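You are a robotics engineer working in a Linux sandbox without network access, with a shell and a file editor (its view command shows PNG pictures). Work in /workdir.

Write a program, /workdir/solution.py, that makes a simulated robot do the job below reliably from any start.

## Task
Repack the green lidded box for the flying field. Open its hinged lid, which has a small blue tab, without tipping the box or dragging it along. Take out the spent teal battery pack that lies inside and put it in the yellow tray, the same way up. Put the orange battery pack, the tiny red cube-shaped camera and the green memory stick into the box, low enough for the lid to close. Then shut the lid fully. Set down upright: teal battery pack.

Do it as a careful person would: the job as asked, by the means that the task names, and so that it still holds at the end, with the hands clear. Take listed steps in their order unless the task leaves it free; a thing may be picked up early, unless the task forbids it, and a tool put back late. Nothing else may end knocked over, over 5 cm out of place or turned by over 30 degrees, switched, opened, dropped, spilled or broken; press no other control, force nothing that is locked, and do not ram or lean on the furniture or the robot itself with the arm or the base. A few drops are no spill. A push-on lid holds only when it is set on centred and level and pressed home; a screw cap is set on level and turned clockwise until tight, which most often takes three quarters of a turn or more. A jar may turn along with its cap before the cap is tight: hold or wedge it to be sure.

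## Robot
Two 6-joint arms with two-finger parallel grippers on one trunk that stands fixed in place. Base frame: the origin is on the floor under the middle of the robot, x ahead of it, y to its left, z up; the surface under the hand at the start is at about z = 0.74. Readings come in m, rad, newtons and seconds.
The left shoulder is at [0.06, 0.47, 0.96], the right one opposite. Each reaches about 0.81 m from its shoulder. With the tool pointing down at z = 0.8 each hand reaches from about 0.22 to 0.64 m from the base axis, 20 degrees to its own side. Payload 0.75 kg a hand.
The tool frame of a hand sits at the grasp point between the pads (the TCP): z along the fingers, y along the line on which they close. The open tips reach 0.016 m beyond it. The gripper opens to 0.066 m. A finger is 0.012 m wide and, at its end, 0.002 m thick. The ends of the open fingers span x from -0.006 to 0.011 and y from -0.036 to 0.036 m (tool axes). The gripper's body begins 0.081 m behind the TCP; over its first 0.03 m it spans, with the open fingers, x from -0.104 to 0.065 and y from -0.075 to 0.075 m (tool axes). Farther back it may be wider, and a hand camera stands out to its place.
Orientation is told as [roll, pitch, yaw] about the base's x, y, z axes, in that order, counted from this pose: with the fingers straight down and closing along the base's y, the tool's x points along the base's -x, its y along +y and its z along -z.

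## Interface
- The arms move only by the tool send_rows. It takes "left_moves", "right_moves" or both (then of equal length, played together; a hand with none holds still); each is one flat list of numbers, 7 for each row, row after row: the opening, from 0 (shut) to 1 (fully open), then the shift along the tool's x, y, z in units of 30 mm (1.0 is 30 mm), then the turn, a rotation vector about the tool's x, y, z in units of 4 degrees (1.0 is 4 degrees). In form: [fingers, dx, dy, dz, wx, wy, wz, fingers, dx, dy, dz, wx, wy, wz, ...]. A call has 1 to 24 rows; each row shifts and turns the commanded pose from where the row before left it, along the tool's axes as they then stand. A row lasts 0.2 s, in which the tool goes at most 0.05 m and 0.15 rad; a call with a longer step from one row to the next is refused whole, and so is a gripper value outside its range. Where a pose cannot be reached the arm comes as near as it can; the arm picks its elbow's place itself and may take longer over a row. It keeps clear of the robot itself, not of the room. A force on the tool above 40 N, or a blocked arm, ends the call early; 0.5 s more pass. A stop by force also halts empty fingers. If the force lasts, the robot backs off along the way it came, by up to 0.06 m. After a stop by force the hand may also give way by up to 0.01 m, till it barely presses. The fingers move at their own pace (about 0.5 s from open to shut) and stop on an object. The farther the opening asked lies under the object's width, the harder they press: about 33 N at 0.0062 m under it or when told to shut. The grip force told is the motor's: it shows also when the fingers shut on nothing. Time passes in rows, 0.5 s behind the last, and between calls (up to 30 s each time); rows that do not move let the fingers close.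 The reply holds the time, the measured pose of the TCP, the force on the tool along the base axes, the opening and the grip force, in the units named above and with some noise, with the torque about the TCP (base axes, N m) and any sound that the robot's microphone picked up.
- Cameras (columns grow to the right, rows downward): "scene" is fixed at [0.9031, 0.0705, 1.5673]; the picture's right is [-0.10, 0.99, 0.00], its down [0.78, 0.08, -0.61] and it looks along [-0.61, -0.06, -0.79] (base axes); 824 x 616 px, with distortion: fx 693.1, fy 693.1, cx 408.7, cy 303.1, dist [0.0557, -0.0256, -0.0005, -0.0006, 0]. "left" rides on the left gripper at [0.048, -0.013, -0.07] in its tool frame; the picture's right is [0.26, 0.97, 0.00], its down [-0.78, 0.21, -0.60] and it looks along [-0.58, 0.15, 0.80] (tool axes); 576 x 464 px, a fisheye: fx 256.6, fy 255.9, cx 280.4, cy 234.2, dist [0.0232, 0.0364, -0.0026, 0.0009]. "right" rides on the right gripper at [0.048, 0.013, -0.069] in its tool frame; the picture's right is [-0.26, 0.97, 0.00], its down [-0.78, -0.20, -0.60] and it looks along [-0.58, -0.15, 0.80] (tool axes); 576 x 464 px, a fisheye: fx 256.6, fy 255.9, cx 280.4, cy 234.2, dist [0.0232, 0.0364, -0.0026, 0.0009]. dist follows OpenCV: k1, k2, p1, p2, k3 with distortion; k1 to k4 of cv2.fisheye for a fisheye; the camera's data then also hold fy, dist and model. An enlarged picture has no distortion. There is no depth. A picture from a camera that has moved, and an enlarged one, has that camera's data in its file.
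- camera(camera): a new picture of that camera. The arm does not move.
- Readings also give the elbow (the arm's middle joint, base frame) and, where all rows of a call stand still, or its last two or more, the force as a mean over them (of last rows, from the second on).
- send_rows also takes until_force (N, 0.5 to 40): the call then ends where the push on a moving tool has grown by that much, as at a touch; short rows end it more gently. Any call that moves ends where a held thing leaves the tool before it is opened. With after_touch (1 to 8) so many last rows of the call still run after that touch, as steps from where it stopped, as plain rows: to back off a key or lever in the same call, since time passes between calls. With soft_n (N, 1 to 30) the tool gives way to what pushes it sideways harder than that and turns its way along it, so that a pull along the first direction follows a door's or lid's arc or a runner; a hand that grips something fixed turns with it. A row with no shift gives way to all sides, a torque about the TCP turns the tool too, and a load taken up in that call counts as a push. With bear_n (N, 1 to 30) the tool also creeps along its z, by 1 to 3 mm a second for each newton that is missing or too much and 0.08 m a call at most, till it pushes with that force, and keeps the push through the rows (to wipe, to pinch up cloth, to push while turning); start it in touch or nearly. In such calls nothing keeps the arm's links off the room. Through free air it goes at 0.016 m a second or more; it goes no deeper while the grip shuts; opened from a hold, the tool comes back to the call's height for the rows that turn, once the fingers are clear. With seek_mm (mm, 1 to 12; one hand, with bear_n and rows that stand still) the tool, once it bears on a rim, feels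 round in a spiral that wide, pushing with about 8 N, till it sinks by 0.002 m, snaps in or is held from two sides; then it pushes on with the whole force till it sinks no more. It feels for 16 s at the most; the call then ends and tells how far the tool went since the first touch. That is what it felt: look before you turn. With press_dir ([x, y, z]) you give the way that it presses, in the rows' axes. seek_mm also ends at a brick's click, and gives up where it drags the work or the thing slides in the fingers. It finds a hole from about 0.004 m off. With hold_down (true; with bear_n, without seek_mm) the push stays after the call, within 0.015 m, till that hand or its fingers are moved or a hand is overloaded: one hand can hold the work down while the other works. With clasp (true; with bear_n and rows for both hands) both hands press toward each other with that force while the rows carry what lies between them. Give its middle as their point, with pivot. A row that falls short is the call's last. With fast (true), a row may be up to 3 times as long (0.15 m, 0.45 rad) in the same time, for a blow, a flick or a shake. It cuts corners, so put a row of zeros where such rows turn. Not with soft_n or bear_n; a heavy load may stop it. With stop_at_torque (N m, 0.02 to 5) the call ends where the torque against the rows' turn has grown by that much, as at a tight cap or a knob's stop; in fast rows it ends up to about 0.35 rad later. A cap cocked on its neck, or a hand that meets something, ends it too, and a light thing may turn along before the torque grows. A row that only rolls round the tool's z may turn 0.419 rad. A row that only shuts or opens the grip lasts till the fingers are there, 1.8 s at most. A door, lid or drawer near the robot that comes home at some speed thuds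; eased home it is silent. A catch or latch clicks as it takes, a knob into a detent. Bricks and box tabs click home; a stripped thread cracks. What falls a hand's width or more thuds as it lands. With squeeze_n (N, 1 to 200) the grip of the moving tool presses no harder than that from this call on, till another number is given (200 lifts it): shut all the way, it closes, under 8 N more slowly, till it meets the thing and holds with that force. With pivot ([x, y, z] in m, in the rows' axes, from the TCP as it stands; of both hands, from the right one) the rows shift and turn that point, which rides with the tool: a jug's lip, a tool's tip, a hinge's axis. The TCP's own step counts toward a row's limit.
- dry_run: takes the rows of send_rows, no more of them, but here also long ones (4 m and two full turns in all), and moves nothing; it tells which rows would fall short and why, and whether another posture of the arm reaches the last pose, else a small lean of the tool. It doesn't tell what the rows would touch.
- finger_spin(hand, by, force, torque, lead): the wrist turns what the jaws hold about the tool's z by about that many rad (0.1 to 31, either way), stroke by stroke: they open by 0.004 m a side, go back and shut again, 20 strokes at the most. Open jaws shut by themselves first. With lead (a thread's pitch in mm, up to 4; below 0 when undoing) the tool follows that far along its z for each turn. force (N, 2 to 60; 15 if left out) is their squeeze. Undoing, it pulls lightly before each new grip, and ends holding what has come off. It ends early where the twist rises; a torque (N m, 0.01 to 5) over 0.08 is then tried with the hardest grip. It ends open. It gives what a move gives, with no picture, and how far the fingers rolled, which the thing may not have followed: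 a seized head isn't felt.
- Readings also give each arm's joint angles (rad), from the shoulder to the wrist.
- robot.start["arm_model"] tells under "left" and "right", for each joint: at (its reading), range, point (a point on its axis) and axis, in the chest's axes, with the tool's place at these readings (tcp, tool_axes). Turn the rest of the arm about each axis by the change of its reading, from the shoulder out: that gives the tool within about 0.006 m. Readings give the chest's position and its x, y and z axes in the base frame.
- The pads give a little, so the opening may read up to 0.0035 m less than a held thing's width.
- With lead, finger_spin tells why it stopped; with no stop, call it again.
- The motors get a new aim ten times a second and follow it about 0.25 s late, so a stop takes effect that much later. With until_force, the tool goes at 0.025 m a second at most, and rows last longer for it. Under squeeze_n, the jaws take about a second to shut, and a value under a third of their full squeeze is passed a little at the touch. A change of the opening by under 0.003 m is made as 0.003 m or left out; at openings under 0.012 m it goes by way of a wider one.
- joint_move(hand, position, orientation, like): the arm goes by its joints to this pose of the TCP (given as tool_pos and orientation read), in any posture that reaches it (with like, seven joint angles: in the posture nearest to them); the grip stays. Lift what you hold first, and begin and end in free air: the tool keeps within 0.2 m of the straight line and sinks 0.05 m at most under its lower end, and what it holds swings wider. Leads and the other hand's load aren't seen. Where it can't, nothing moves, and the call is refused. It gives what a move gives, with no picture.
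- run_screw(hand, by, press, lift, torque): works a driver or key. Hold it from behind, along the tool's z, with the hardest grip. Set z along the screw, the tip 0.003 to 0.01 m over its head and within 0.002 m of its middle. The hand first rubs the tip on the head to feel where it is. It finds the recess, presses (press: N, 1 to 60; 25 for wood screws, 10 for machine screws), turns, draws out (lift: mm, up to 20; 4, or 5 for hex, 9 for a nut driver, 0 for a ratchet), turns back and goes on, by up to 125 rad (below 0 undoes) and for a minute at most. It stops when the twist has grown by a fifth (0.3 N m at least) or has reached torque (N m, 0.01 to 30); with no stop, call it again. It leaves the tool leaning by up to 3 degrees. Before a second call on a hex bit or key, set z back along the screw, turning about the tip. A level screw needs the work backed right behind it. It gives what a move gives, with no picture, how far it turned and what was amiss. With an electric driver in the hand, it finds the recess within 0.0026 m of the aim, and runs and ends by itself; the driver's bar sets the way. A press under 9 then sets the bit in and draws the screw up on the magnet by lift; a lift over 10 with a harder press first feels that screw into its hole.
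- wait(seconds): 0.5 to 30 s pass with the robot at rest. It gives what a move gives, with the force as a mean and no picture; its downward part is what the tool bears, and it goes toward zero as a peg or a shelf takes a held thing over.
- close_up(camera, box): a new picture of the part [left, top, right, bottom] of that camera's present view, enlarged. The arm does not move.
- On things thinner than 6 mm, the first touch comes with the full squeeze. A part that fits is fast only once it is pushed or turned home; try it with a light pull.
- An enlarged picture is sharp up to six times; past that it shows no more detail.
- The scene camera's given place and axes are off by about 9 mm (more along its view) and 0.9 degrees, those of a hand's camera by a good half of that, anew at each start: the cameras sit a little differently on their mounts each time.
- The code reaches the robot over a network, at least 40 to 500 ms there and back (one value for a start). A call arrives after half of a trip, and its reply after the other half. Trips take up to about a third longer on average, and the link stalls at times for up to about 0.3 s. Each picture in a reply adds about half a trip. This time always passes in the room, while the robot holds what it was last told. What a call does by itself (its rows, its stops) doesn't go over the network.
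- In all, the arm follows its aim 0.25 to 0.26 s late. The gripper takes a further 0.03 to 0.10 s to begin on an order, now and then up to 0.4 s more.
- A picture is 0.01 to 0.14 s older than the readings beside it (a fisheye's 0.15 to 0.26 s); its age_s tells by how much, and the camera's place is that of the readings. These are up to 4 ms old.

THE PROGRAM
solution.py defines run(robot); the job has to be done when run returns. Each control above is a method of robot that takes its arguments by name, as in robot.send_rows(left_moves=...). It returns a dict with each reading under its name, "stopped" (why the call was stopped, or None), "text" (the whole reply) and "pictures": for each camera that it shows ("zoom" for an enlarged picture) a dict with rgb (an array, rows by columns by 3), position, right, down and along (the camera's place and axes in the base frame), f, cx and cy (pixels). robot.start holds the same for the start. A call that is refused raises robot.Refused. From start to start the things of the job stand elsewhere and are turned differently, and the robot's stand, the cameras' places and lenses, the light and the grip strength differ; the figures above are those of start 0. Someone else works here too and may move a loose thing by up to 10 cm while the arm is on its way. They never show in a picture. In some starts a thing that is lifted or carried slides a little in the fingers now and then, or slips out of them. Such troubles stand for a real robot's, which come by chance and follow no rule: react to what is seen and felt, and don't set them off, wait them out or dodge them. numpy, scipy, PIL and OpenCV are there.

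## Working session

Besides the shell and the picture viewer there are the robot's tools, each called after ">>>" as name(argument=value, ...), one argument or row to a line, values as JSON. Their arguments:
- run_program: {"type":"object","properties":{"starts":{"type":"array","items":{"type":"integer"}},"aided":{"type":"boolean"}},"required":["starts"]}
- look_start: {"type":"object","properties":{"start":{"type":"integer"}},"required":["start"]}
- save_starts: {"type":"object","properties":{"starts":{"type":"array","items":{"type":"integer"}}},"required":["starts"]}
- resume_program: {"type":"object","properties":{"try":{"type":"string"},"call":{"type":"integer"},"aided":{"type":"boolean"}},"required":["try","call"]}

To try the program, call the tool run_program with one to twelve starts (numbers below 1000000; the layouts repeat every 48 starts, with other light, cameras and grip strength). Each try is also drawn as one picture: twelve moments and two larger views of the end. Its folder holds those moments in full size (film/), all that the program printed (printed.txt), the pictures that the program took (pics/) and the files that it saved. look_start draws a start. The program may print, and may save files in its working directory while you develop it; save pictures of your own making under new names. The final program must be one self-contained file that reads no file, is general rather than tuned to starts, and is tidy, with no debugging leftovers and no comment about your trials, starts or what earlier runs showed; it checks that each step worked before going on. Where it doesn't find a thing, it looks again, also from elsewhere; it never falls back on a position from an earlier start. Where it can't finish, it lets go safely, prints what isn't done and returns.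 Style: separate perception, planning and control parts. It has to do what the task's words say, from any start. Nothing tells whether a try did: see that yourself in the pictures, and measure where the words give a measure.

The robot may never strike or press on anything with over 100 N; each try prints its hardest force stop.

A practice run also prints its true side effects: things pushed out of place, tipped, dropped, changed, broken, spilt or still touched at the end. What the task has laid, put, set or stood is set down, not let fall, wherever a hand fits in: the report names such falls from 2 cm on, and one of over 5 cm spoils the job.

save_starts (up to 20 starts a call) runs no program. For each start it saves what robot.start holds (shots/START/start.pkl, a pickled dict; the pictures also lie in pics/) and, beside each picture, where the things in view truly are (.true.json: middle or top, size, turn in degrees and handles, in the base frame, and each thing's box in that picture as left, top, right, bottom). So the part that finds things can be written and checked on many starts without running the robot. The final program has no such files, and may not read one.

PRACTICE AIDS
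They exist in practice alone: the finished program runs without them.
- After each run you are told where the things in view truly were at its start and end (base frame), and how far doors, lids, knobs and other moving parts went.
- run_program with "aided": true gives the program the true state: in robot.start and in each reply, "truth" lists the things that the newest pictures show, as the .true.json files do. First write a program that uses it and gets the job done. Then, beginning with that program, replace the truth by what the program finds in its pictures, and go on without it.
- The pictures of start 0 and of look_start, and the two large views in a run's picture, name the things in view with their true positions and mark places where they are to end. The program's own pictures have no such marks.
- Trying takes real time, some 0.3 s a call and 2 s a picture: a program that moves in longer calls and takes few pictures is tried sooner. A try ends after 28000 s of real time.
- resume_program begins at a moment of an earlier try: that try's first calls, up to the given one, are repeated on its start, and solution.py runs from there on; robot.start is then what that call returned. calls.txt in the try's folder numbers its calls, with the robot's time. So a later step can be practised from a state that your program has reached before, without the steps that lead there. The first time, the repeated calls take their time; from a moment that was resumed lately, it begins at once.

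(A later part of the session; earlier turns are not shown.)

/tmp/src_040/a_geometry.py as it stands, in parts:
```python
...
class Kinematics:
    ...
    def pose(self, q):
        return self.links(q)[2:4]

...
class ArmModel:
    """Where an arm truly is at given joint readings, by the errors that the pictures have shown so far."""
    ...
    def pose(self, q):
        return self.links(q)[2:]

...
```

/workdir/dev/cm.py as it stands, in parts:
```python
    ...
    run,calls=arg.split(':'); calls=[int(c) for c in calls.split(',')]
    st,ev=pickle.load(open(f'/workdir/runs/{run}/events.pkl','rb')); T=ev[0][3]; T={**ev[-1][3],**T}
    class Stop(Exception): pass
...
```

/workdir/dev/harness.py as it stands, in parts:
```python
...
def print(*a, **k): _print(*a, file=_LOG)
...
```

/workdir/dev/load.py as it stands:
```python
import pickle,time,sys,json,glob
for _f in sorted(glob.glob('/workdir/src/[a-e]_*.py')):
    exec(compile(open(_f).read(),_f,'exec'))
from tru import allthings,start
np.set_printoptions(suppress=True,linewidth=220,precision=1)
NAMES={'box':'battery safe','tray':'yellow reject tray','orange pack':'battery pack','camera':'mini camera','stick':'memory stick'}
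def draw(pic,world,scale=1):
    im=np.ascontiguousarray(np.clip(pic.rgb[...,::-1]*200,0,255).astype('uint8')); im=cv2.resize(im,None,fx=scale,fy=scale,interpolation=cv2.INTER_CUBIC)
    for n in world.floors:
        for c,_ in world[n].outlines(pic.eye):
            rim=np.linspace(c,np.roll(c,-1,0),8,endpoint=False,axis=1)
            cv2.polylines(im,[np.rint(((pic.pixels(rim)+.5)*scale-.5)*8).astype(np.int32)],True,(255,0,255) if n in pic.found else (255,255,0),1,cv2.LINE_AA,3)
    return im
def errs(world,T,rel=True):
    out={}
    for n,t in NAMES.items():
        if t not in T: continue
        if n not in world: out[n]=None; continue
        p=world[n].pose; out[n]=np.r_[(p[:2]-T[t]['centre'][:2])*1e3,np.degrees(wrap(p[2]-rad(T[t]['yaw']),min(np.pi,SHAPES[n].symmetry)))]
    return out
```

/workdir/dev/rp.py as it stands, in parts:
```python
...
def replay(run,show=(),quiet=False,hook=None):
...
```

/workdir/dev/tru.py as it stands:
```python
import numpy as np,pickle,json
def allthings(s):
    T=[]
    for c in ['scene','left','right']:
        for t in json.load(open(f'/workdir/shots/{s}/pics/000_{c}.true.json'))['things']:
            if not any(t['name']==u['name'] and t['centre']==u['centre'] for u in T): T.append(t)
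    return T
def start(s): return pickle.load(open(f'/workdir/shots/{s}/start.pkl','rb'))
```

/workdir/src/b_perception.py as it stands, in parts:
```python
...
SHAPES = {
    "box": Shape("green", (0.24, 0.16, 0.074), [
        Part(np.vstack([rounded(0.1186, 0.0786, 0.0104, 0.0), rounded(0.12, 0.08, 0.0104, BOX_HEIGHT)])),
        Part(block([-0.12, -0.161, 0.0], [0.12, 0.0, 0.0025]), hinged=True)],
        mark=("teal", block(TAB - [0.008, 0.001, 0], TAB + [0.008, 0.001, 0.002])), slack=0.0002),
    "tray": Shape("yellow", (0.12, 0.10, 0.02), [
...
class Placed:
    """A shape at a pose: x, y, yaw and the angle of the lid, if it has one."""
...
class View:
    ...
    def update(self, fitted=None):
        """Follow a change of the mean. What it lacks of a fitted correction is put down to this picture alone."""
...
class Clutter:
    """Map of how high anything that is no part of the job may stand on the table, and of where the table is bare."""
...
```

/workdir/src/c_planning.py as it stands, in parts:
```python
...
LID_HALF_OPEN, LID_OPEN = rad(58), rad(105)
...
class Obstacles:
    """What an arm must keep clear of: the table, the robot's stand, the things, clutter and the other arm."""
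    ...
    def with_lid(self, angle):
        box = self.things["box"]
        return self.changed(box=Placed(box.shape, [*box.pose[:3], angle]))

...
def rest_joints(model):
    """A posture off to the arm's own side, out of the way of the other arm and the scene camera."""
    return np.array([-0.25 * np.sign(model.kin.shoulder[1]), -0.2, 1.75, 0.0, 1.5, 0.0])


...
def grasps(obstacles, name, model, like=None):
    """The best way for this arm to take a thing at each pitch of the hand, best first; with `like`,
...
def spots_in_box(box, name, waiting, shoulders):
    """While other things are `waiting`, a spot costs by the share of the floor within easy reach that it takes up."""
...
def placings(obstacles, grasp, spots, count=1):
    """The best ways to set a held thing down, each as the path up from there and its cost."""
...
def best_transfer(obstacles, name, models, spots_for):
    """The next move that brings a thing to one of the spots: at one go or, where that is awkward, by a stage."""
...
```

View /workdir/v/a.png

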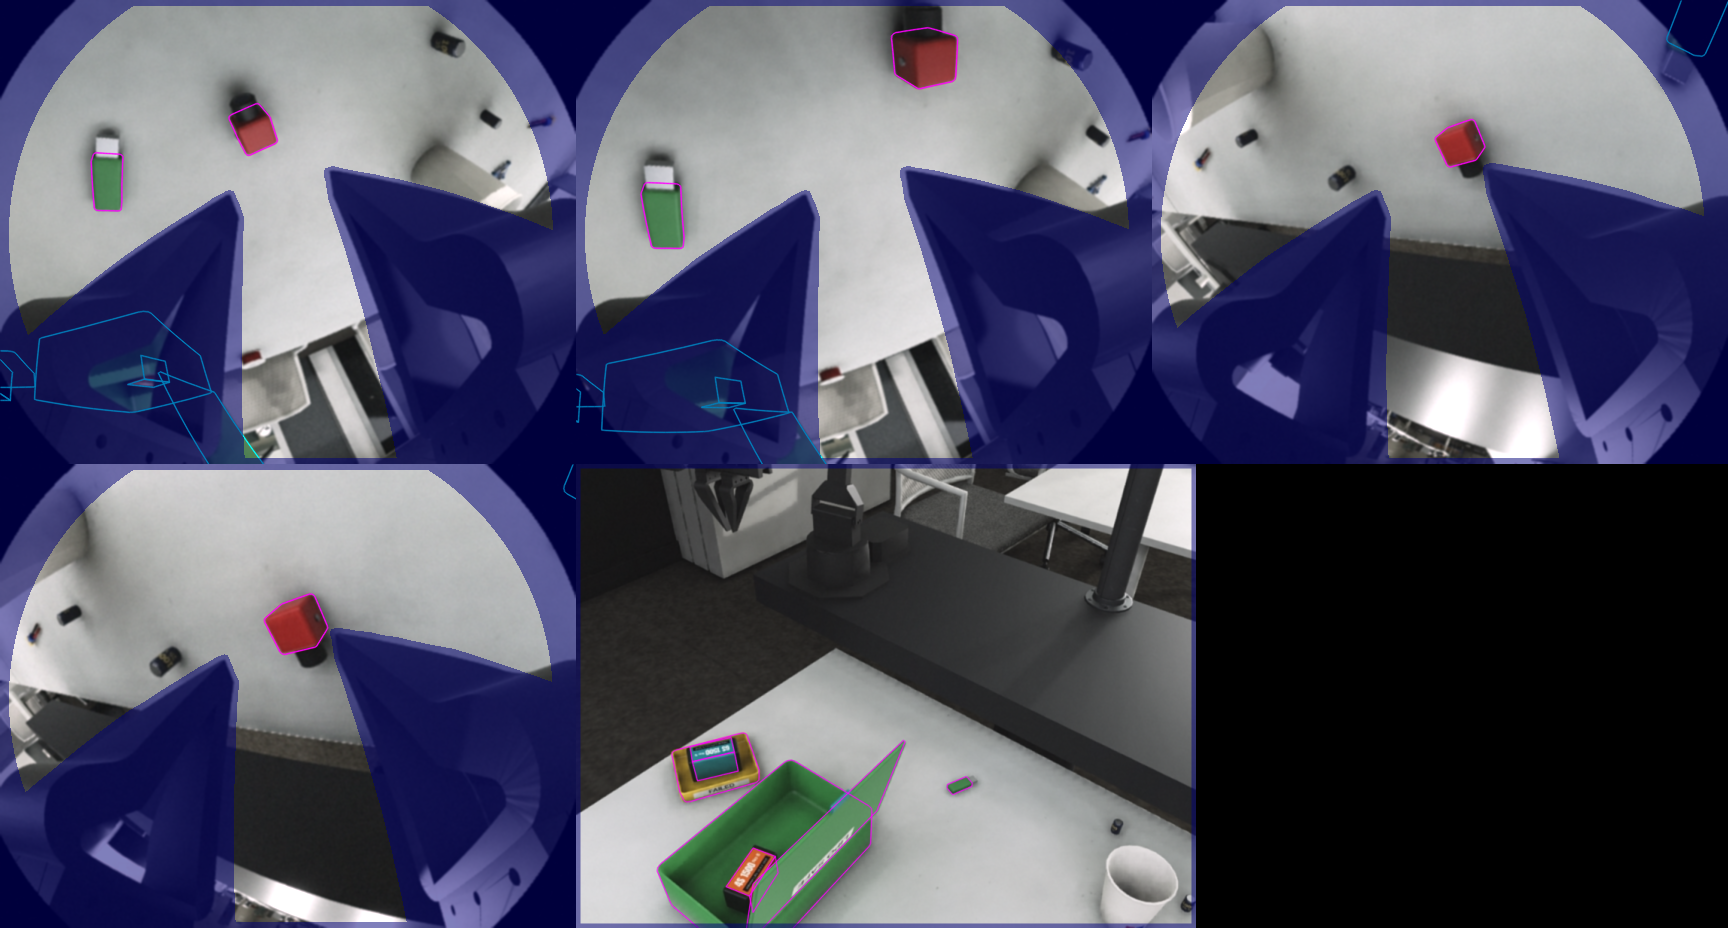

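```bash
cd /workdir/dev; export OMP_NUM_THREADS=1; cat > sv.py <<'EOF'
# save planner states: sv.py RUN_startS:call:name ...  -> /tmp/st_RUN_startS_call.pkl
import io,contextlib
from rp import *
for arg in sys.argv[1:]:
    run,call=arg.split(':')[:2]; call=int(call)
    class Stop(Exception): pass
    got=[]
    def hook(w,n,a,k,c):
        got[:]=[w]
        if c>call: raise Stop
    try:
        with contextlib.redirect_stdout(io.StringIO()): replay(run+'/',[],quiet=True,hook=hook)
    except Stop: pass
    w=got[0]; w.clutter.bounds=[]
    st=pickle.load(open(f'/workdir/runs/{run}/events.pkl','rb'))[0]
    ms=[m for m in w.slots if isinstance(m,ArmModel)]
    pickle.dump(dict(st=st,errors={m.side:m.errors.copy() for m in ms},things={n:(w[n].pose,w[n].floor) for n in w.floors},clutter=w.clutter.__dict__),open(f'/tmp/st_{run}_{call}.pkl','wb'))
EOF
cat > ps.py <<'EOF'
from load import *
def state(key):
    d=pickle.load(open(f'/tmp/st_{key}.pkl','rb'))
    ms=[ArmModel(d['st'],s) for s in('left','right')]
    for m in ms: m.errors=d['errors'][m.side]
    cl=Clutter(); cl.__dict__.update(d['clutter'])
    th={n:Placed(SHAPES[n],*v) for n,v in d['things'].items()}
    return Obstacles(th,cl,{m:rest_joints(m) for m in ms}),ms
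if __name__=='__main__':
  for arg in sys.argv[1:]:
    key,name=arg.split(':'); o,ms=state(key); box=o.things['box']
    print(key,name,'box',box.pose[:2]*1e3,np.degrees(box.pose[2:]),'thing',o.things[name].pose[:2]*1e3,np.degrees(o.things[name].pose[2]))
    homes=lambda _:spots_in_box(box,name,0,[m.kin.shoulder for m in ms])
    for m in ms:
        gs=grasps(o,name,m); print(' ',m.side,len(gs))
        for g in gs[:4]:
            pl=placings(o.with_lid(LID_OPEN),g,homes(m)); print('    ',g.choice,round(g.cost,1),[round(c,1) for _,c in pl])
    t0=time.time(); t=best_transfer(o,name,ms,homes); print('  best',t.cost,t.staged,round(time.time()-t0,1))
EOF
(python sv.py 041_start3:139 041_start24:178 041_start24:12 &) ; python sv.py 041_start25:179 041_start28:171 041_start22:150; sleep 3; python ps.py "041_start3_139:orange pack" 041_start24_178:stick 041_start24_12:stick 041_start25_179:stick 041_start28_171:camera 041_start28_171:stick 041_start22_150:camera
```

```text
041_start3_139 orange pack box [380.5 -40.2] [  3.4 106.5] thing [221.1 -82.7] 99.58158755609266
  left 0
  right 0
  best inf False 0.1
041_start24_178 stick box [574.9 -84.4] [  3.4 107.5] thing [509.1  19.4] 7.078811741789265
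  left 0
  right 0
  best inf False 0.0
041_start24_12 stick box [577.5 -91.3] [ 0.5 -0. ] thing [507.2  17.1] 5.896952192817085
  left 8
     [  0. -50.  -6. -24.   0.   1.] 8.3 []
     [180. -40.  -6. -24.   0.   1.] 8.4 []
     [180. -30. -12. -24.   0.   1.] 8.6 []
     [  0. -40. -12. -12.   0.   1.] 9.2 []
  right 0
  best inf False 4.3
041_start25_179 stick box [603.5 -52.5] [  1.2 106.1] thing [292. -76.] 19.442097277888674
  left 15
     [  0. -20.  -6. -24.   0.   0.] 3.5 []
     [  0. -30.  -6. -24.   0.   0.] 3.8 []
     [ 0. 30. -6. 24.  0.  0.] 4.0 []
     [  0. -10. -12. -12.   0.   0.] 4.0 []
  right 18
     [180.   0.   0.   0.   0.   0.] 0.0 []
     [0. 0. 0. 0. 0. 0.] 0.0 []
     [  0. -10.   0.   0.   0.   0.] 0.1 []
     [ 0. 10.  0.  0.  0.  0.] 0.1 []
  best inf False 4.4
041_start28_171 camera box [ 597.4 -102.4] [  2.1 105. ] thing [459.7 -92.9] -29.969797564545743
  left 0
  right 0
  best inf False 0.5
041_start28_171 stick box [ 597.4 -102.4] [  2.1 105. ] thing [311.3  11.3] -22.13663370414345
  left 20
     [180.   0.   0.   0.   0.   0.] 0.0 []
     [0. 0. 0. 0. 0. 0.] 0.0 []
     [  0. -10.   0.   0.   0.   0.] 0.1 []
     [  0. -20.   0.   0.   0.   0.] 0.2 []
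  right 17
     [  0. -20.   0.  12.   0.   0.] 0.7 [np.float64(3.3)]
     [  0. -10.   0.   0.   0.   0.] 0.8 [np.float64(4.0)]
     [180.  10.   6.   0.   0.   0.] 0.8 [np.float64(3.2)]
     [ 0. 10.  6.  0.  0.  0.] 0.8 [np.float64(1.3)]
  best 2.075910747315206 False 0.7
041_start22_150 camera box [507.9  25.5] [  2.7 106.3] thing [318.6 275.5] 91.69620395702349
  left 22
     [  0 -10   0   0   0   0] 51.1 [np.float64(4.9)]
     [ 0 10  0  0  0  0] 51.1 [np.float64(3.3)]
     [180 -20   0   0   0   0] 51.3 [np.float64(2.8)]
     [180   0   0  12   0   0] 51.5 [np.float64(3.2)]
  right 0
  best 53.10296208826169 False 1.2
```

>>> run_program(
  starts=[32,33,34,35,36,37,38,39,40,41,42,43],
  aided=true,
)

```text
start 32: the program ran to its end; ended at 490 s after 277 calls; force stops 0; side effects: none; picture: runs/042_start32/film.png
truly, at the start (base frame, m): battery safe lid middle [0.51, -0.098, 0.813], turned to -0.0 degrees (shut 0.0, open 115.0); yellow reject tray middle [0.472, -0.278, 0.75], turned 16.0 degrees; battery pack middle [0.341, -0.259, 0.759], turned 26.0 degrees; battery safe middle [0.51, -0.097, 0.775], turned 0.0 degrees; mini camera middle [0.327, 0.077, 0.749], turned 72.0 degrees; memory stick middle [0.412, 0.063, 0.744], turned 33.0 degrees; capacitor middle [0.329, 0.282, 0.751], turned 45.0 degrees; paper cup middle [0.451, 0.345, 0.786], turned 133.0 degrees
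truly, at the end (base frame, m): battery safe lid middle [0.509, -0.092, 0.813], turned to -0.0 degrees (shut 0.0, open 115.0); battery pack middle [0.475, -0.278, 0.766], turned -7.0 degrees; yellow reject tray middle [0.474, -0.277, 0.75], turned 17.0 degrees; battery pack middle [0.569, -0.073, 0.763], turned -141.0 degrees; battery safe middle [0.509, -0.092, 0.775], turned 3.0 degrees; mini camera middle [0.441, -0.117, 0.753], turned 93.0 degrees; memory stick middle [0.53, -0.128, 0.748], turned -11.0 degrees; paper cup middle [0.451, 0.345, 0.786], turned 133.0 degrees; capacitor middle [0.329, 0.282, 0.751], turned 45.0 degrees; half-built quadcopter middle [0.613, 0.434, 0.758], turned 63.0 degrees
truly, parts that move: battery safe lid turns from 0 (shut) to 115 (open) degrees: -0 at the start, -0 to 103.9 on the way, -0 at the end

start 33: the program ran to its end; ended at 468 s after 239 calls; force stops 0; side effects: none; picture: runs/042_start33/film.png
truly, at the start (base frame, m): battery safe lid middle [0.46, -0.036, 0.813], turned to -0.0 degrees (shut 0.0, open 115.0); yellow reject tray middle [0.44, -0.188, 0.75], turned 173.0 degrees; battery pack middle [0.249, -0.057, 0.759], turned 4.0 degrees; battery safe middle [0.46, -0.035, 0.775], turned 0.0 degrees; mini camera middle [0.361, 0.102, 0.749], turned -48.0 degrees; memory stick middle [0.258, 0.062, 0.744], turned 110.0 degrees; capacitor middle [0.279, 0.332, 0.751], turned 45.0 degrees
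truly, at the end (base frame, m): battery safe lid middle [0.457, -0.028, 0.813], turned to -0.0 degrees (shut 0.0, open 115.0); battery pack middle [0.439, -0.189, 0.766], turned -8.0 degrees; yellow reject tray middle [0.441, -0.188, 0.75], turned 173.0 degrees; battery pack middle [0.517, -0.009, 0.763], turned -103.0 degrees; battery safe middle [0.457, -0.027, 0.775], turned 2.0 degrees; mini camera middle [0.431, -0.045, 0.753], turned 77.0 degrees; paper cup middle [0.401, 0.395, 0.786], turned 133.0 degrees; capacitor middle [0.279, 0.332, 0.751], turned 45.0 degrees; half-built quadcopter middle [0.563, 0.484, 0.758], turned 63.0 degrees
truly, parts that move: battery safe lid turns from 0 (shut) to 115 (open) degrees: -0 at the start, -0 to 105.2 on the way, -0 at the end

start 34: the program ran to its end; ended at 520 s after 264 calls; force stops 0; side effects: none; picture: runs/042_start34/film.png
truly, at the start (base frame, m): battery safe lid middle [0.466, -0.051, 0.813], turned to -0.0 degrees (shut 0.0, open 115.0); yellow reject tray middle [0.393, -0.279, 0.75], turned -98.0 degrees; battery pack middle [0.29, -0.105, 0.759], turned 81.0 degrees; battery safe middle [0.466, -0.05, 0.775], turned 0.0 degrees; mini camera middle [0.335, 0.058, 0.749], turned 91.0 degrees; memory stick middle [0.288, -0.035, 0.744], turned -9.0 degrees; capacitor middle [0.329, 0.282, 0.751], turned 45.0 degrees
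truly, at the end (base frame, m): battery safe lid middle [0.461, -0.045, 0.813], turned to -0.0 degrees (shut 0.0, open 115.0); battery pack middle [0.397, -0.275, 0.766], turned -98.0 degrees; yellow reject tray middle [0.393, -0.279, 0.75], turned -98.0 degrees; battery safe middle [0.461, -0.044, 0.775], turned 3.0 degrees; mini camera middle [0.423, -0.088, 0.753], turned 13.0 degrees; memory stick middle [0.449, -0.025, 0.748], turned 33.0 degrees; paper cup middle [0.451, 0.345, 0.786], turned 133.0 degrees; capacitor middle [0.387, 0.403, 0.751], turned 96.0 degrees; capacitor middle [0.329, 0.282, 0.751], turned 45.0 degrees; half-built quadcopter middle [0.613, 0.434, 0.758], turned 63.0 degrees
truly, parts that move: battery safe lid turns from 0 (shut) to 115 (open) degrees: -0 at the start, -0 to 106 on the way, -0 at the end

start 35: the program ran to its end; ended at 504 s after 268 calls; force stops 0; side effects: none; picture: runs/042_start35/film.png
truly, at the start (base frame, m): battery safe lid middle [0.517, -0.001, 0.813], turned to -0.0 degrees (shut 0.0, open 115.0); yellow reject tray middle [0.366, -0.186, 0.75], turned -174.0 degrees; battery pack middle [0.246, -0.094, 0.759], turned -177.0 degrees; battery safe middle [0.517, 0.0, 0.775], turned 0.0 degrees; mini camera middle [0.314, 0.112, 0.749], turned -102.0 degrees; memory stick middle [0.278, 0.17, 0.744], turned 149.0 degrees; capacitor middle [0.279, 0.332, 0.751], turned 45.0 degrees; paper cup middle [0.401, 0.395, 0.786], turned 133.0 degrees
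truly, at the end (base frame, m): battery safe lid middle [0.512, 0.001, 0.813], turned to -0.0 degrees (shut 0.0, open 115.0); battery pack middle [0.367, -0.185, 0.766], turned -175.0 degrees; yellow reject tray middle [0.367, -0.186, 0.75], turned -174.0 degrees; battery safe middle [0.512, 0.002, 0.775], turned 3.0 degrees; memory stick middle [0.461, -0.008, 0.748], turned -117.0 degrees; paper cup middle [0.401, 0.395, 0.786], turned 133.0 degrees; capacitor middle [0.279, 0.332, 0.751], turned 45.0 degrees; half-built quadcopter middle [0.563, 0.484, 0.758], turned 63.0 degrees; speed controller middle [0.444, 0.618, 0.743], turned 31.0 degrees; power lead middle [0.34, 0.662, 0.744], turned -82.0 degrees
truly, parts that move: battery safe lid turns from 0 (shut) to 115 (open) degrees: -0 at the start, -0 to 105.8 on the way, -0 at the end

start 36: the program ran to its end; ended at 592 s after 276 calls; force stops 0; side effects: none; picture: runs/042_start36/film.png
truly, at the start (base frame, m): battery safe lid middle [0.46, 0.077, 0.813], turned to -0.0 degrees (shut 0.0, open 115.0); yellow reject tray middle [0.383, -0.206, 0.75], turned 34.0 degrees; battery pack middle [0.281, -0.046, 0.759], turned -64.0 degrees; battery safe middle [0.46, 0.078, 0.775], turned 0.0 degrees; mini camera middle [0.231, 0.265, 0.749], turned -41.0 degrees; memory stick middle [0.246, 0.135, 0.744], turned -78.0 degrees; capacitor middle [0.279, 0.282, 0.751], turned 45.0 degrees; paper cup middle [0.401, 0.345, 0.786], turned 133.0 degrees; capacitor middle [0.337, 0.403, 0.751], turned 96.0 degrees
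truly, at the end (base frame, m): battery safe lid middle [0.456, 0.083, 0.813], turned to -0.0 degrees (shut 0.0, open 115.0); battery pack middle [0.382, -0.203, 0.766], turned -154.0 degrees; yellow reject tray middle [0.385, -0.205, 0.75], turned 34.0 degrees; battery pack middle [0.517, 0.087, 0.763], turned 8.0 degrees; battery safe middle [0.456, 0.083, 0.775], turned 3.0 degrees; mini camera middle [0.44, 0.116, 0.753], turned 139.0 degrees; memory stick middle [0.409, 0.061, 0.748], turned -176.0 degrees; paper cup middle [0.401, 0.345, 0.786], turned 133.0 degrees; capacitor middle [0.279, 0.282, 0.751], turned 45.0 degrees; half-built quadcopter middle [0.563, 0.434, 0.758], turned 63.0 degrees; speed controller middle [0.444, 0.568, 0.743], turned 31.0 degrees; power lead middle [0.339, 0.612, 0.744], turned -82.0 degrees
truly, parts that move: battery safe lid turns from 0 (shut) to 115 (open) degrees: -0 at the start, -0 to 106 on the way, -0 at the end

start 37: the program ran to its end; ended at 567 s after 271 calls; force stops 0; side effects: none; picture: runs/042_start37/film.png
truly, at the start (base frame, m): battery safe lid middle [0.603, -0.051, 0.813], turned to -0.0 degrees (shut 0.0, open 115.0); yellow reject tray middle [0.311, -0.261, 0.75], turned 120.0 degrees; battery pack middle [0.36, -0.105, 0.759], turned -96.0 degrees; battery safe middle [0.603, -0.05, 0.775], turned 0.0 degrees; mini camera middle [0.293, 0.152, 0.749], turned 145.0 degrees; memory stick middle [0.337, 0.064, 0.744], turned -154.0 degrees; capacitor middle [0.279, 0.282, 0.751], turned 45.0 degrees; paper cup middle [0.401, 0.345, 0.786], turned 133.0 degrees
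truly, at the end (base frame, m): battery safe lid middle [0.599, -0.046, 0.813], turned to -0.0 degrees (shut 0.0, open 115.0); battery pack middle [0.312, -0.256, 0.766], turned -78.0 degrees; yellow reject tray middle [0.311, -0.261, 0.75], turned 120.0 degrees; battery safe middle [0.599, -0.045, 0.775], turned 3.0 degrees; memory stick middle [0.54, -0.001, 0.748], turned 97.0 degrees; paper cup middle [0.401, 0.345, 0.786], turned 133.0 degrees; capacitor middle [0.279, 0.282, 0.751], turned 45.0 degrees; half-built quadcopter middle [0.563, 0.434, 0.758], turned 63.0 degrees
truly, parts that move: battery safe lid turns from 0 (shut) to 115 (open) degrees: -0 at the start, -0 to 106 on the way, -0 at the end

start 38: the program ran to its end; ended at 467 s after 244 calls; force stops 0; side effects: none; picture: runs/042_start38/film.png
truly, at the start (base frame, m): battery safe lid middle [0.46, -0.063, 0.813], turned to -0.0 degrees (shut 0.0, open 115.0); yellow reject tray middle [0.32, -0.22, 0.75], turned 83.0 degrees; battery pack middle [0.276, -0.081, 0.759], turned 163.0 degrees; battery safe middle [0.46, -0.062, 0.775], turned 0.0 degrees; mini camera middle [0.359, 0.19, 0.749], turned -127.0 degrees; memory stick middle [0.24, -0.011, 0.744], turned 13.0 degrees; capacitor middle [0.279, 0.332, 0.751], turned 45.0 degrees
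truly, at the end (base frame, m): battery safe lid middle [0.457, -0.057, 0.813], turned to -0.0 degrees (shut 0.0, open 115.0); battery pack middle [0.321, -0.22, 0.766], turned -112.0 degrees; yellow reject tray middle [0.32, -0.22, 0.75], turned 83.0 degrees; battery pack middle [0.396, -0.074, 0.763], turned -179.0 degrees; battery safe middle [0.457, -0.056, 0.775], turned 2.0 degrees; mini camera middle [0.494, -0.074, 0.753], turned 76.0 degrees; memory stick middle [0.456, -0.031, 0.748], turned -104.0 degrees; paper cup middle [0.401, 0.395, 0.786], turned 133.0 degrees; capacitor middle [0.279, 0.332, 0.751], turned 45.0 degrees; half-built quadcopter middle [0.563, 0.484, 0.758], turned 63.0 degrees; speed controller middle [0.444, 0.618, 0.743], turned 31.0 degrees; power lead middle [0.34, 0.662, 0.744], turned -82.0 degrees
truly, parts that move: battery safe lid turns from 0 (shut) to 115 (open) degrees: -0 at the start, -0 to 105.9 on the way, -0 at the end

start 39: the program ran to its end; ended at 562 s after 274 calls; force stops 0; side effects: none; picture: runs/042_start39/film.png
truly, at the start (base frame, m): battery safe lid middle [0.51, 0.084, 0.813], turned to -0.0 degrees (shut 0.0, open 115.0); yellow reject tray middle [0.403, -0.134, 0.75], turned 75.0 degrees; battery pack middle [0.345, 0.057, 0.759], turned -95.0 degrees; battery safe middle [0.51, 0.085, 0.775], turned 0.0 degrees; mini camera middle [0.286, 0.254, 0.749], turned -4.0 degrees; memory stick middle [0.33, 0.18, 0.744], turned -136.0 degrees; capacitor middle [0.329, 0.282, 0.751], turned 45.0 degrees; paper cup middle [0.451, 0.345, 0.786], turned 133.0 degrees; capacitor middle [0.387, 0.403, 0.751], turned 96.0 degrees
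truly, at the end (base frame, m): battery safe lid middle [0.51, 0.089, 0.813], turned to -0.0 degrees (shut 0.0, open 115.0); battery pack middle [0.404, -0.134, 0.766], turned -104.0 degrees; yellow reject tray middle [0.403, -0.134, 0.75], turned 75.0 degrees; battery pack middle [0.541, 0.091, 0.763], turned -158.0 degrees; battery safe middle [0.51, 0.09, 0.775], turned 2.0 degrees; mini camera middle [0.462, 0.12, 0.753], turned -46.0 degrees; memory stick middle [0.448, 0.068, 0.748], turned -180.0 degrees; paper cup middle [0.451, 0.345, 0.786], turned 133.0 degrees; capacitor middle [0.387, 0.403, 0.751], turned 96.0 degrees; capacitor middle [0.329, 0.282, 0.751], turned 45.0 degrees; half-built quadcopter middle [0.613, 0.434, 0.758], turned 63.0 degrees
truly, parts that move: battery safe lid turns from 0 (shut) to 115 (open) degrees: -0 at the start, -0 to 106.6 on the way, -0 at the end

start 40: the program ran to its end; ended at 298 s after 151 calls; force stops 0; side effects: none; picture: runs/042_start40/film.png
truly, at the start (base frame, m): battery safe lid middle [0.41, -0.165, 0.813], turned to -0.0 degrees (shut 0.0, open 115.0); yellow reject tray middle [0.269, -0.322, 0.75], turned 178.0 degrees; battery pack middle [0.235, -0.155, 0.759], turned 90.0 degrees; battery safe middle [0.41, -0.164, 0.775], turned 0.0 degrees; mini camera middle [0.34, 0.06, 0.749], turned 147.0 degrees; memory stick middle [0.256, -0.007, 0.744], turned -87.0 degrees; capacitor middle [0.229, 0.232, 0.751], turned 45.0 degrees; paper cup middle [0.351, 0.295, 0.786], turned 133.0 degrees
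truly, at the end (base frame, m): battery safe lid middle [0.405, -0.056, 0.889], turned to 105.9 degrees (shut 0.0, open 115.0); battery pack middle [0.269, -0.322, 0.766], turned -3.0 degrees; yellow reject tray middle [0.269, -0.322, 0.75], turned 178.0 degrees; battery pack middle [0.348, -0.141, 0.763], turned 91.0 degrees; battery safe middle [0.407, -0.162, 0.775], turned 1.0 degrees; memory stick middle [0.256, -0.007, 0.744], turned -87.0 degrees; paper cup middle [0.351, 0.295, 0.786], turned 133.0 degrees; speed controller middle [0.394, 0.518, 0.743], turned 31.0 degrees; half-built quadcopter middle [0.513, 0.384, 0.758], turned 63.0 degrees; power lead middle [0.289, 0.562, 0.744], turned -82.0 degrees; capacitor middle [0.229, 0.232, 0.751], turned 45.0 degrees; power lead middle [0.534, 0.6, 0.744], turned -26.0 degrees
truly, parts that move: battery safe lid turns from 0 (shut) to 115 (open) degrees: -0 at the start, -0 to 105.9 on the way, 105.9 at the end

start 41: the program ran to its end; ended at 534 s after 277 calls; force stops 0; side effects: none; picture: runs/042_start41/film.png
truly, at the start (base frame, m): battery safe lid middle [0.537, -0.051, 0.813], turned to -0.0 degrees (shut 0.0, open 115.0); yellow reject tray middle [0.507, -0.262, 0.75], turned 93.0 degrees; battery pack middle [0.255, -0.101, 0.759], turned 79.0 degrees; battery safe middle [0.537, -0.05, 0.775], turned 0.0 degrees; mini camera middle [0.313, 0.18, 0.749], turned 80.0 degrees; memory stick middle [0.267, 0.053, 0.744], turned -128.0 degrees; capacitor middle [0.279, 0.282, 0.751], turned 45.0 degrees; paper cup middle [0.401, 0.345, 0.786], turned 133.0 degrees
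truly, at the end (base frame, m): battery safe lid middle [0.534, -0.043, 0.813], turned to -0.0 degrees (shut 0.0, open 115.0); battery pack middle [0.508, -0.26, 0.766], turned 93.0 degrees; yellow reject tray middle [0.507, -0.262, 0.75], turned 93.0 degrees; battery pack middle [0.58, -0.022, 0.763], turned 33.0 degrees; battery safe middle [0.534, -0.042, 0.775], turned 3.0 degrees; mini camera middle [0.503, -0.007, 0.753], turned 153.0 degrees; memory stick middle [0.452, -0.064, 0.748], turned -178.0 degrees; paper cup middle [0.401, 0.345, 0.786], turned 133.0 degrees; capacitor middle [0.279, 0.282, 0.751], turned 45.0 degrees; half-built quadcopter middle [0.563, 0.434, 0.758], turned 63.0 degrees
truly, parts that move: battery safe lid turns from 0 (shut) to 115 (open) degrees: -0 at the start, -0 to 105.3 on the way, -0 at the end

start 42: the program ran to its end; ended at 353 s after 196 calls; force stops 0; side effects: none; picture: runs/042_start42/film.png
truly, at the start (base frame, m): battery safe lid middle [0.46, -0.089, 0.813], turned to -0.0 degrees (shut 0.0, open 115.0); yellow reject tray middle [0.278, -0.251, 0.75], turned -171.0 degrees; battery pack middle [0.266, -0.147, 0.759], turned 179.0 degrees; battery safe middle [0.46, -0.088, 0.775], turned 0.0 degrees; mini camera middle [0.296, 0.163, 0.749], turned -103.0 degrees; memory stick middle [0.256, -0.058, 0.744], turned 29.0 degrees; capacitor middle [0.279, 0.282, 0.751], turned 45.0 degrees; paper cup middle [0.401, 0.345, 0.786], turned 133.0 degrees
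truly, at the end (base frame, m): battery safe lid middle [0.453, 0.022, 0.888], turned to 107.3 degrees (shut 0.0, open 115.0); battery pack middle [0.278, -0.248, 0.766], turned -6.0 degrees; yellow reject tray middle [0.279, -0.25, 0.75], turned -171.0 degrees; battery pack middle [0.394, -0.104, 0.763], turned -178.0 degrees; battery safe middle [0.456, -0.086, 0.775], turned 2.0 degrees; mini camera middle [0.259, 0.042, 0.749], turned 120.0 degrees; memory stick middle [0.256, -0.058, 0.744], turned 29.0 degrees; paper cup middle [0.401, 0.345, 0.786], turned 133.0 degrees; capacitor middle [0.337, 0.403, 0.751], turned 96.0 degrees; capacitor middle [0.279, 0.282, 0.751], turned 45.0 degrees; half-built quadcopter middle [0.563, 0.434, 0.758], turned 63.0 degrees; speed controller middle [0.444, 0.568, 0.743], turned 31.0 degrees; power lead middle [0.339, 0.612, 0.744], turned -82.0 degrees
truly, parts that move: battery safe lid turns from 0 (shut) to 115 (open) degrees: -0 at the start, -0 to 107.3 on the way, 107.3 at the end

start 43: the program ran to its end; ended at 458 s after 231 calls; force stops 0; side effects: none; picture: runs/042_start43/film.png
truly, at the start (base frame, m): battery safe lid middle [0.421, -0.101, 0.813], turned to -0.0 degrees (shut 0.0, open 115.0); yellow reject tray middle [0.272, -0.294, 0.75], turned -53.0 degrees; battery pack middle [0.237, -0.125, 0.759], turned 127.0 degrees; battery safe middle [0.421, -0.1, 0.775], turned 0.0 degrees; mini camera middle [0.324, 0.08, 0.749], turned 120.0 degrees; memory stick middle [0.241, -0.012, 0.744], turned 106.0 degrees; capacitor middle [0.279, 0.232, 0.751], turned 45.0 degrees; paper cup middle [0.401, 0.295, 0.786], turned 133.0 degrees
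truly, at the end (base frame, m): battery safe lid middle [0.416, -0.095, 0.813], turned to -0.0 degrees (shut 0.0, open 115.0); battery pack middle [0.273, -0.293, 0.766], turned -53.0 degrees; yellow reject tray middle [0.272, -0.294, 0.75], turned -53.0 degrees; battery pack middle [0.361, -0.113, 0.763], turned -180.0 degrees; battery safe middle [0.416, -0.094, 0.775], turned 3.0 degrees; memory stick middle [0.448, -0.069, 0.748], turned 79.0 degrees; paper cup middle [0.401, 0.295, 0.786], turned 133.0 degrees; capacitor middle [0.279, 0.232, 0.751], turned 45.0 degrees; half-built quadcopter middle [0.563, 0.384, 0.758], turned 63.0 degrees
truly, parts that move: battery safe lid turns from 0 (shut) to 115 (open) degrees: -0 at the start, -0 to 105.1 on the way, -0 at the end
```

>>> run_program(
  starts=[44,45,46,47],
  aided=true,
)

```text
start 44: the program ran to its end; ended at 607 s after 268 calls; force stops 0; side effects: none; picture: runs/043_start44/film.png
truly, at the start (base frame, m): battery safe lid middle [0.51, -0.182, 0.813], turned to -0.0 degrees (shut 0.0, open 115.0); yellow reject tray middle [0.32, -0.348, 0.75], turned -178.0 degrees; battery pack middle [0.321, -0.205, 0.759], turned 5.0 degrees; battery safe middle [0.51, -0.181, 0.775], turned 0.0 degrees; mini camera middle [0.346, -0.055, 0.749], turned 103.0 degrees; memory stick middle [0.307, 0.004, 0.744], turned 125.0 degrees; capacitor middle [0.387, 0.353, 0.751], turned 96.0 degrees; power lead middle [0.389, 0.562, 0.744], turned -82.0 degrees; paper cup middle [0.451, 0.295, 0.786], turned 133.0 degrees
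truly, at the end (base frame, m): battery safe lid middle [0.512, -0.18, 0.813], turned to -0.0 degrees (shut 0.0, open 115.0); battery pack middle [0.324, -0.348, 0.766], turned -14.0 degrees; yellow reject tray middle [0.325, -0.349, 0.75], turned -178.0 degrees; battery pack middle [0.453, -0.2, 0.761], turned 2.0 degrees; battery safe middle [0.512, -0.179, 0.775], turned 2.0 degrees; paper cup middle [0.451, 0.295, 0.786], turned 133.0 degrees; capacitor middle [0.387, 0.353, 0.751], turned 96.0 degrees; capacitor middle [0.329, 0.232, 0.751], turned 45.0 degrees; power lead middle [0.389, 0.562, 0.744], turned -82.0 degrees; speed controller middle [0.494, 0.518, 0.743], turned 31.0 degrees; half-built quadcopter middle [0.613, 0.384, 0.758], turned 63.0 degrees
truly, parts that move: battery safe lid turns from 0 (shut) to 115 (open) degrees: -0 at the start, -0 to 105.3 on the way, -0 at the end

start 45: the program ran to its end; ended at 563 s after 269 calls; force stops 0; side effects: none; picture: runs/043_start45/film.png
truly, at the start (base frame, m): battery safe lid middle [0.46, -0.041, 0.813], turned to -0.0 degrees (shut 0.0, open 115.0); yellow reject tray middle [0.419, -0.26, 0.75], turned 108.0 degrees; battery pack middle [0.247, -0.041, 0.759], turned 16.0 degrees; battery safe middle [0.46, -0.04, 0.775], turned 0.0 degrees; mini camera middle [0.381, 0.082, 0.749], turned 66.0 degrees; memory stick middle [0.245, 0.02, 0.744], turned 39.0 degrees; capacitor middle [0.279, 0.232, 0.751], turned 45.0 degrees; paper cup middle [0.401, 0.295, 0.786], turned 133.0 degrees; capacitor middle [0.337, 0.353, 0.751], turned 96.0 degrees
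truly, at the end (base frame, m): battery safe lid middle [0.457, -0.035, 0.813], turned to -0.0 degrees (shut 0.0, open 115.0); battery pack middle [0.42, -0.259, 0.766], turned -94.0 degrees; yellow reject tray middle [0.419, -0.26, 0.75], turned 108.0 degrees; battery pack middle [0.403, -0.051, 0.763], turned -73.0 degrees; battery safe middle [0.457, -0.034, 0.775], turned 3.0 degrees; mini camera middle [0.515, 0.001, 0.753], turned -42.0 degrees; paper cup middle [0.401, 0.295, 0.786], turned 133.0 degrees; capacitor middle [0.337, 0.353, 0.751], turned 96.0 degrees; capacitor middle [0.279, 0.232, 0.751], turned 45.0 degrees; half-built quadcopter middle [0.563, 0.384, 0.758], turned 63.0 degrees
truly, parts that move: battery safe lid turns from 0 (shut) to 115 (open) degrees: -0 at the start, -0 to 105.1 on the way, -0 at the end

start 46: the program ran to its end; ended at 626 s after 270 calls; force stops 0; side effects: none; picture: runs/043_start46/film.png
truly, at the start (base frame, m): battery safe lid middle [0.553, -0.051, 0.813], turned to -0.0 degrees (shut 0.0, open 115.0); yellow reject tray middle [0.436, -0.217, 0.75], turned -110.0 degrees; battery pack middle [0.318, 0.048, 0.759], turned -99.0 degrees; battery safe middle [0.553, -0.05, 0.775], turned 0.0 degrees; mini camera middle [0.229, 0.162, 0.749], turned -148.0 degrees; memory stick middle [0.246, -0.026, 0.744], turned 81.0 degrees; capacitor middle [0.279, 0.282, 0.751], turned 45.0 degrees; paper cup middle [0.401, 0.345, 0.786], turned 133.0 degrees
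truly, at the end (base frame, m): battery safe lid middle [0.547, -0.043, 0.813], turned to -0.0 degrees (shut 0.0, open 115.0); battery pack middle [0.436, -0.216, 0.766], turned 70.0 degrees; yellow reject tray middle [0.435, -0.218, 0.75], turned -109.0 degrees; battery safe middle [0.547, -0.042, 0.775], turned 1.0 degrees; mini camera middle [0.581, -0.038, 0.753], turned 169.0 degrees; memory stick middle [0.512, -0.06, 0.748], turned -164.0 degrees; paper cup middle [0.401, 0.345, 0.786], turned 133.0 degrees; capacitor middle [0.279, 0.282, 0.751], turned 45.0 degrees; half-built quadcopter middle [0.563, 0.434, 0.758], turned 63.0 degrees; speed controller middle [0.444, 0.568, 0.743], turned 31.0 degrees; power lead middle [0.339, 0.612, 0.744], turned -82.0 degrees
truly, parts that move: battery safe lid turns from 0 (shut) to 115 (open) degrees: -0 at the start, -0 to 105.3 on the way, -0 at the end

start 47: the program ran to its end; ended at 480 s after 263 calls; force stops 0; side effects: none; picture: runs/043_start47/film.png
truly, at the start (base frame, m): battery safe lid middle [0.46, -0.079, 0.813], turned to -0.0 degrees (shut 0.0, open 115.0); yellow reject tray middle [0.419, -0.282, 0.75], turned 33.0 degrees; battery pack middle [0.257, -0.123, 0.759], turned -36.0 degrees; battery safe middle [0.46, -0.078, 0.775], turned 0.0 degrees; mini camera middle [0.273, 0.161, 0.749], turned -101.0 degrees; memory stick middle [0.247, 0.007, 0.744], turned 139.0 degrees; capacitor middle [0.279, 0.282, 0.751], turned 45.0 degrees; paper cup middle [0.401, 0.345, 0.786], turned 133.0 degrees
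truly, at the end (base frame, m): battery safe lid middle [0.455, -0.074, 0.813], turned to -0.0 degrees (shut 0.0, open 115.0); battery pack middle [0.421, -0.28, 0.766], turned -147.0 degrees; yellow reject tray middle [0.419, -0.282, 0.75], turned 33.0 degrees; battery pack middle [0.396, -0.095, 0.763], turned -88.0 degrees; battery safe middle [0.455, -0.074, 0.775], turned 2.0 degrees; mini camera middle [0.477, -0.038, 0.753], turned -57.0 degrees; memory stick middle [0.453, -0.09, 0.748], turned -176.0 degrees; paper cup middle [0.401, 0.345, 0.786], turned 133.0 degrees; capacitor middle [0.337, 0.403, 0.751], turned 96.0 degrees; capacitor middle [0.279, 0.282, 0.751], turned 45.0 degrees; half-built quadcopter middle [0.563, 0.434, 0.758], turned 63.0 degrees; power lead middle [0.339, 0.612, 0.744], turned -82.0 degrees
truly, parts that move: battery safe lid turns from 0 (shut) to 115 (open) degrees: -0 at the start, -0 to 106.2 on the way, -0 at the end
```

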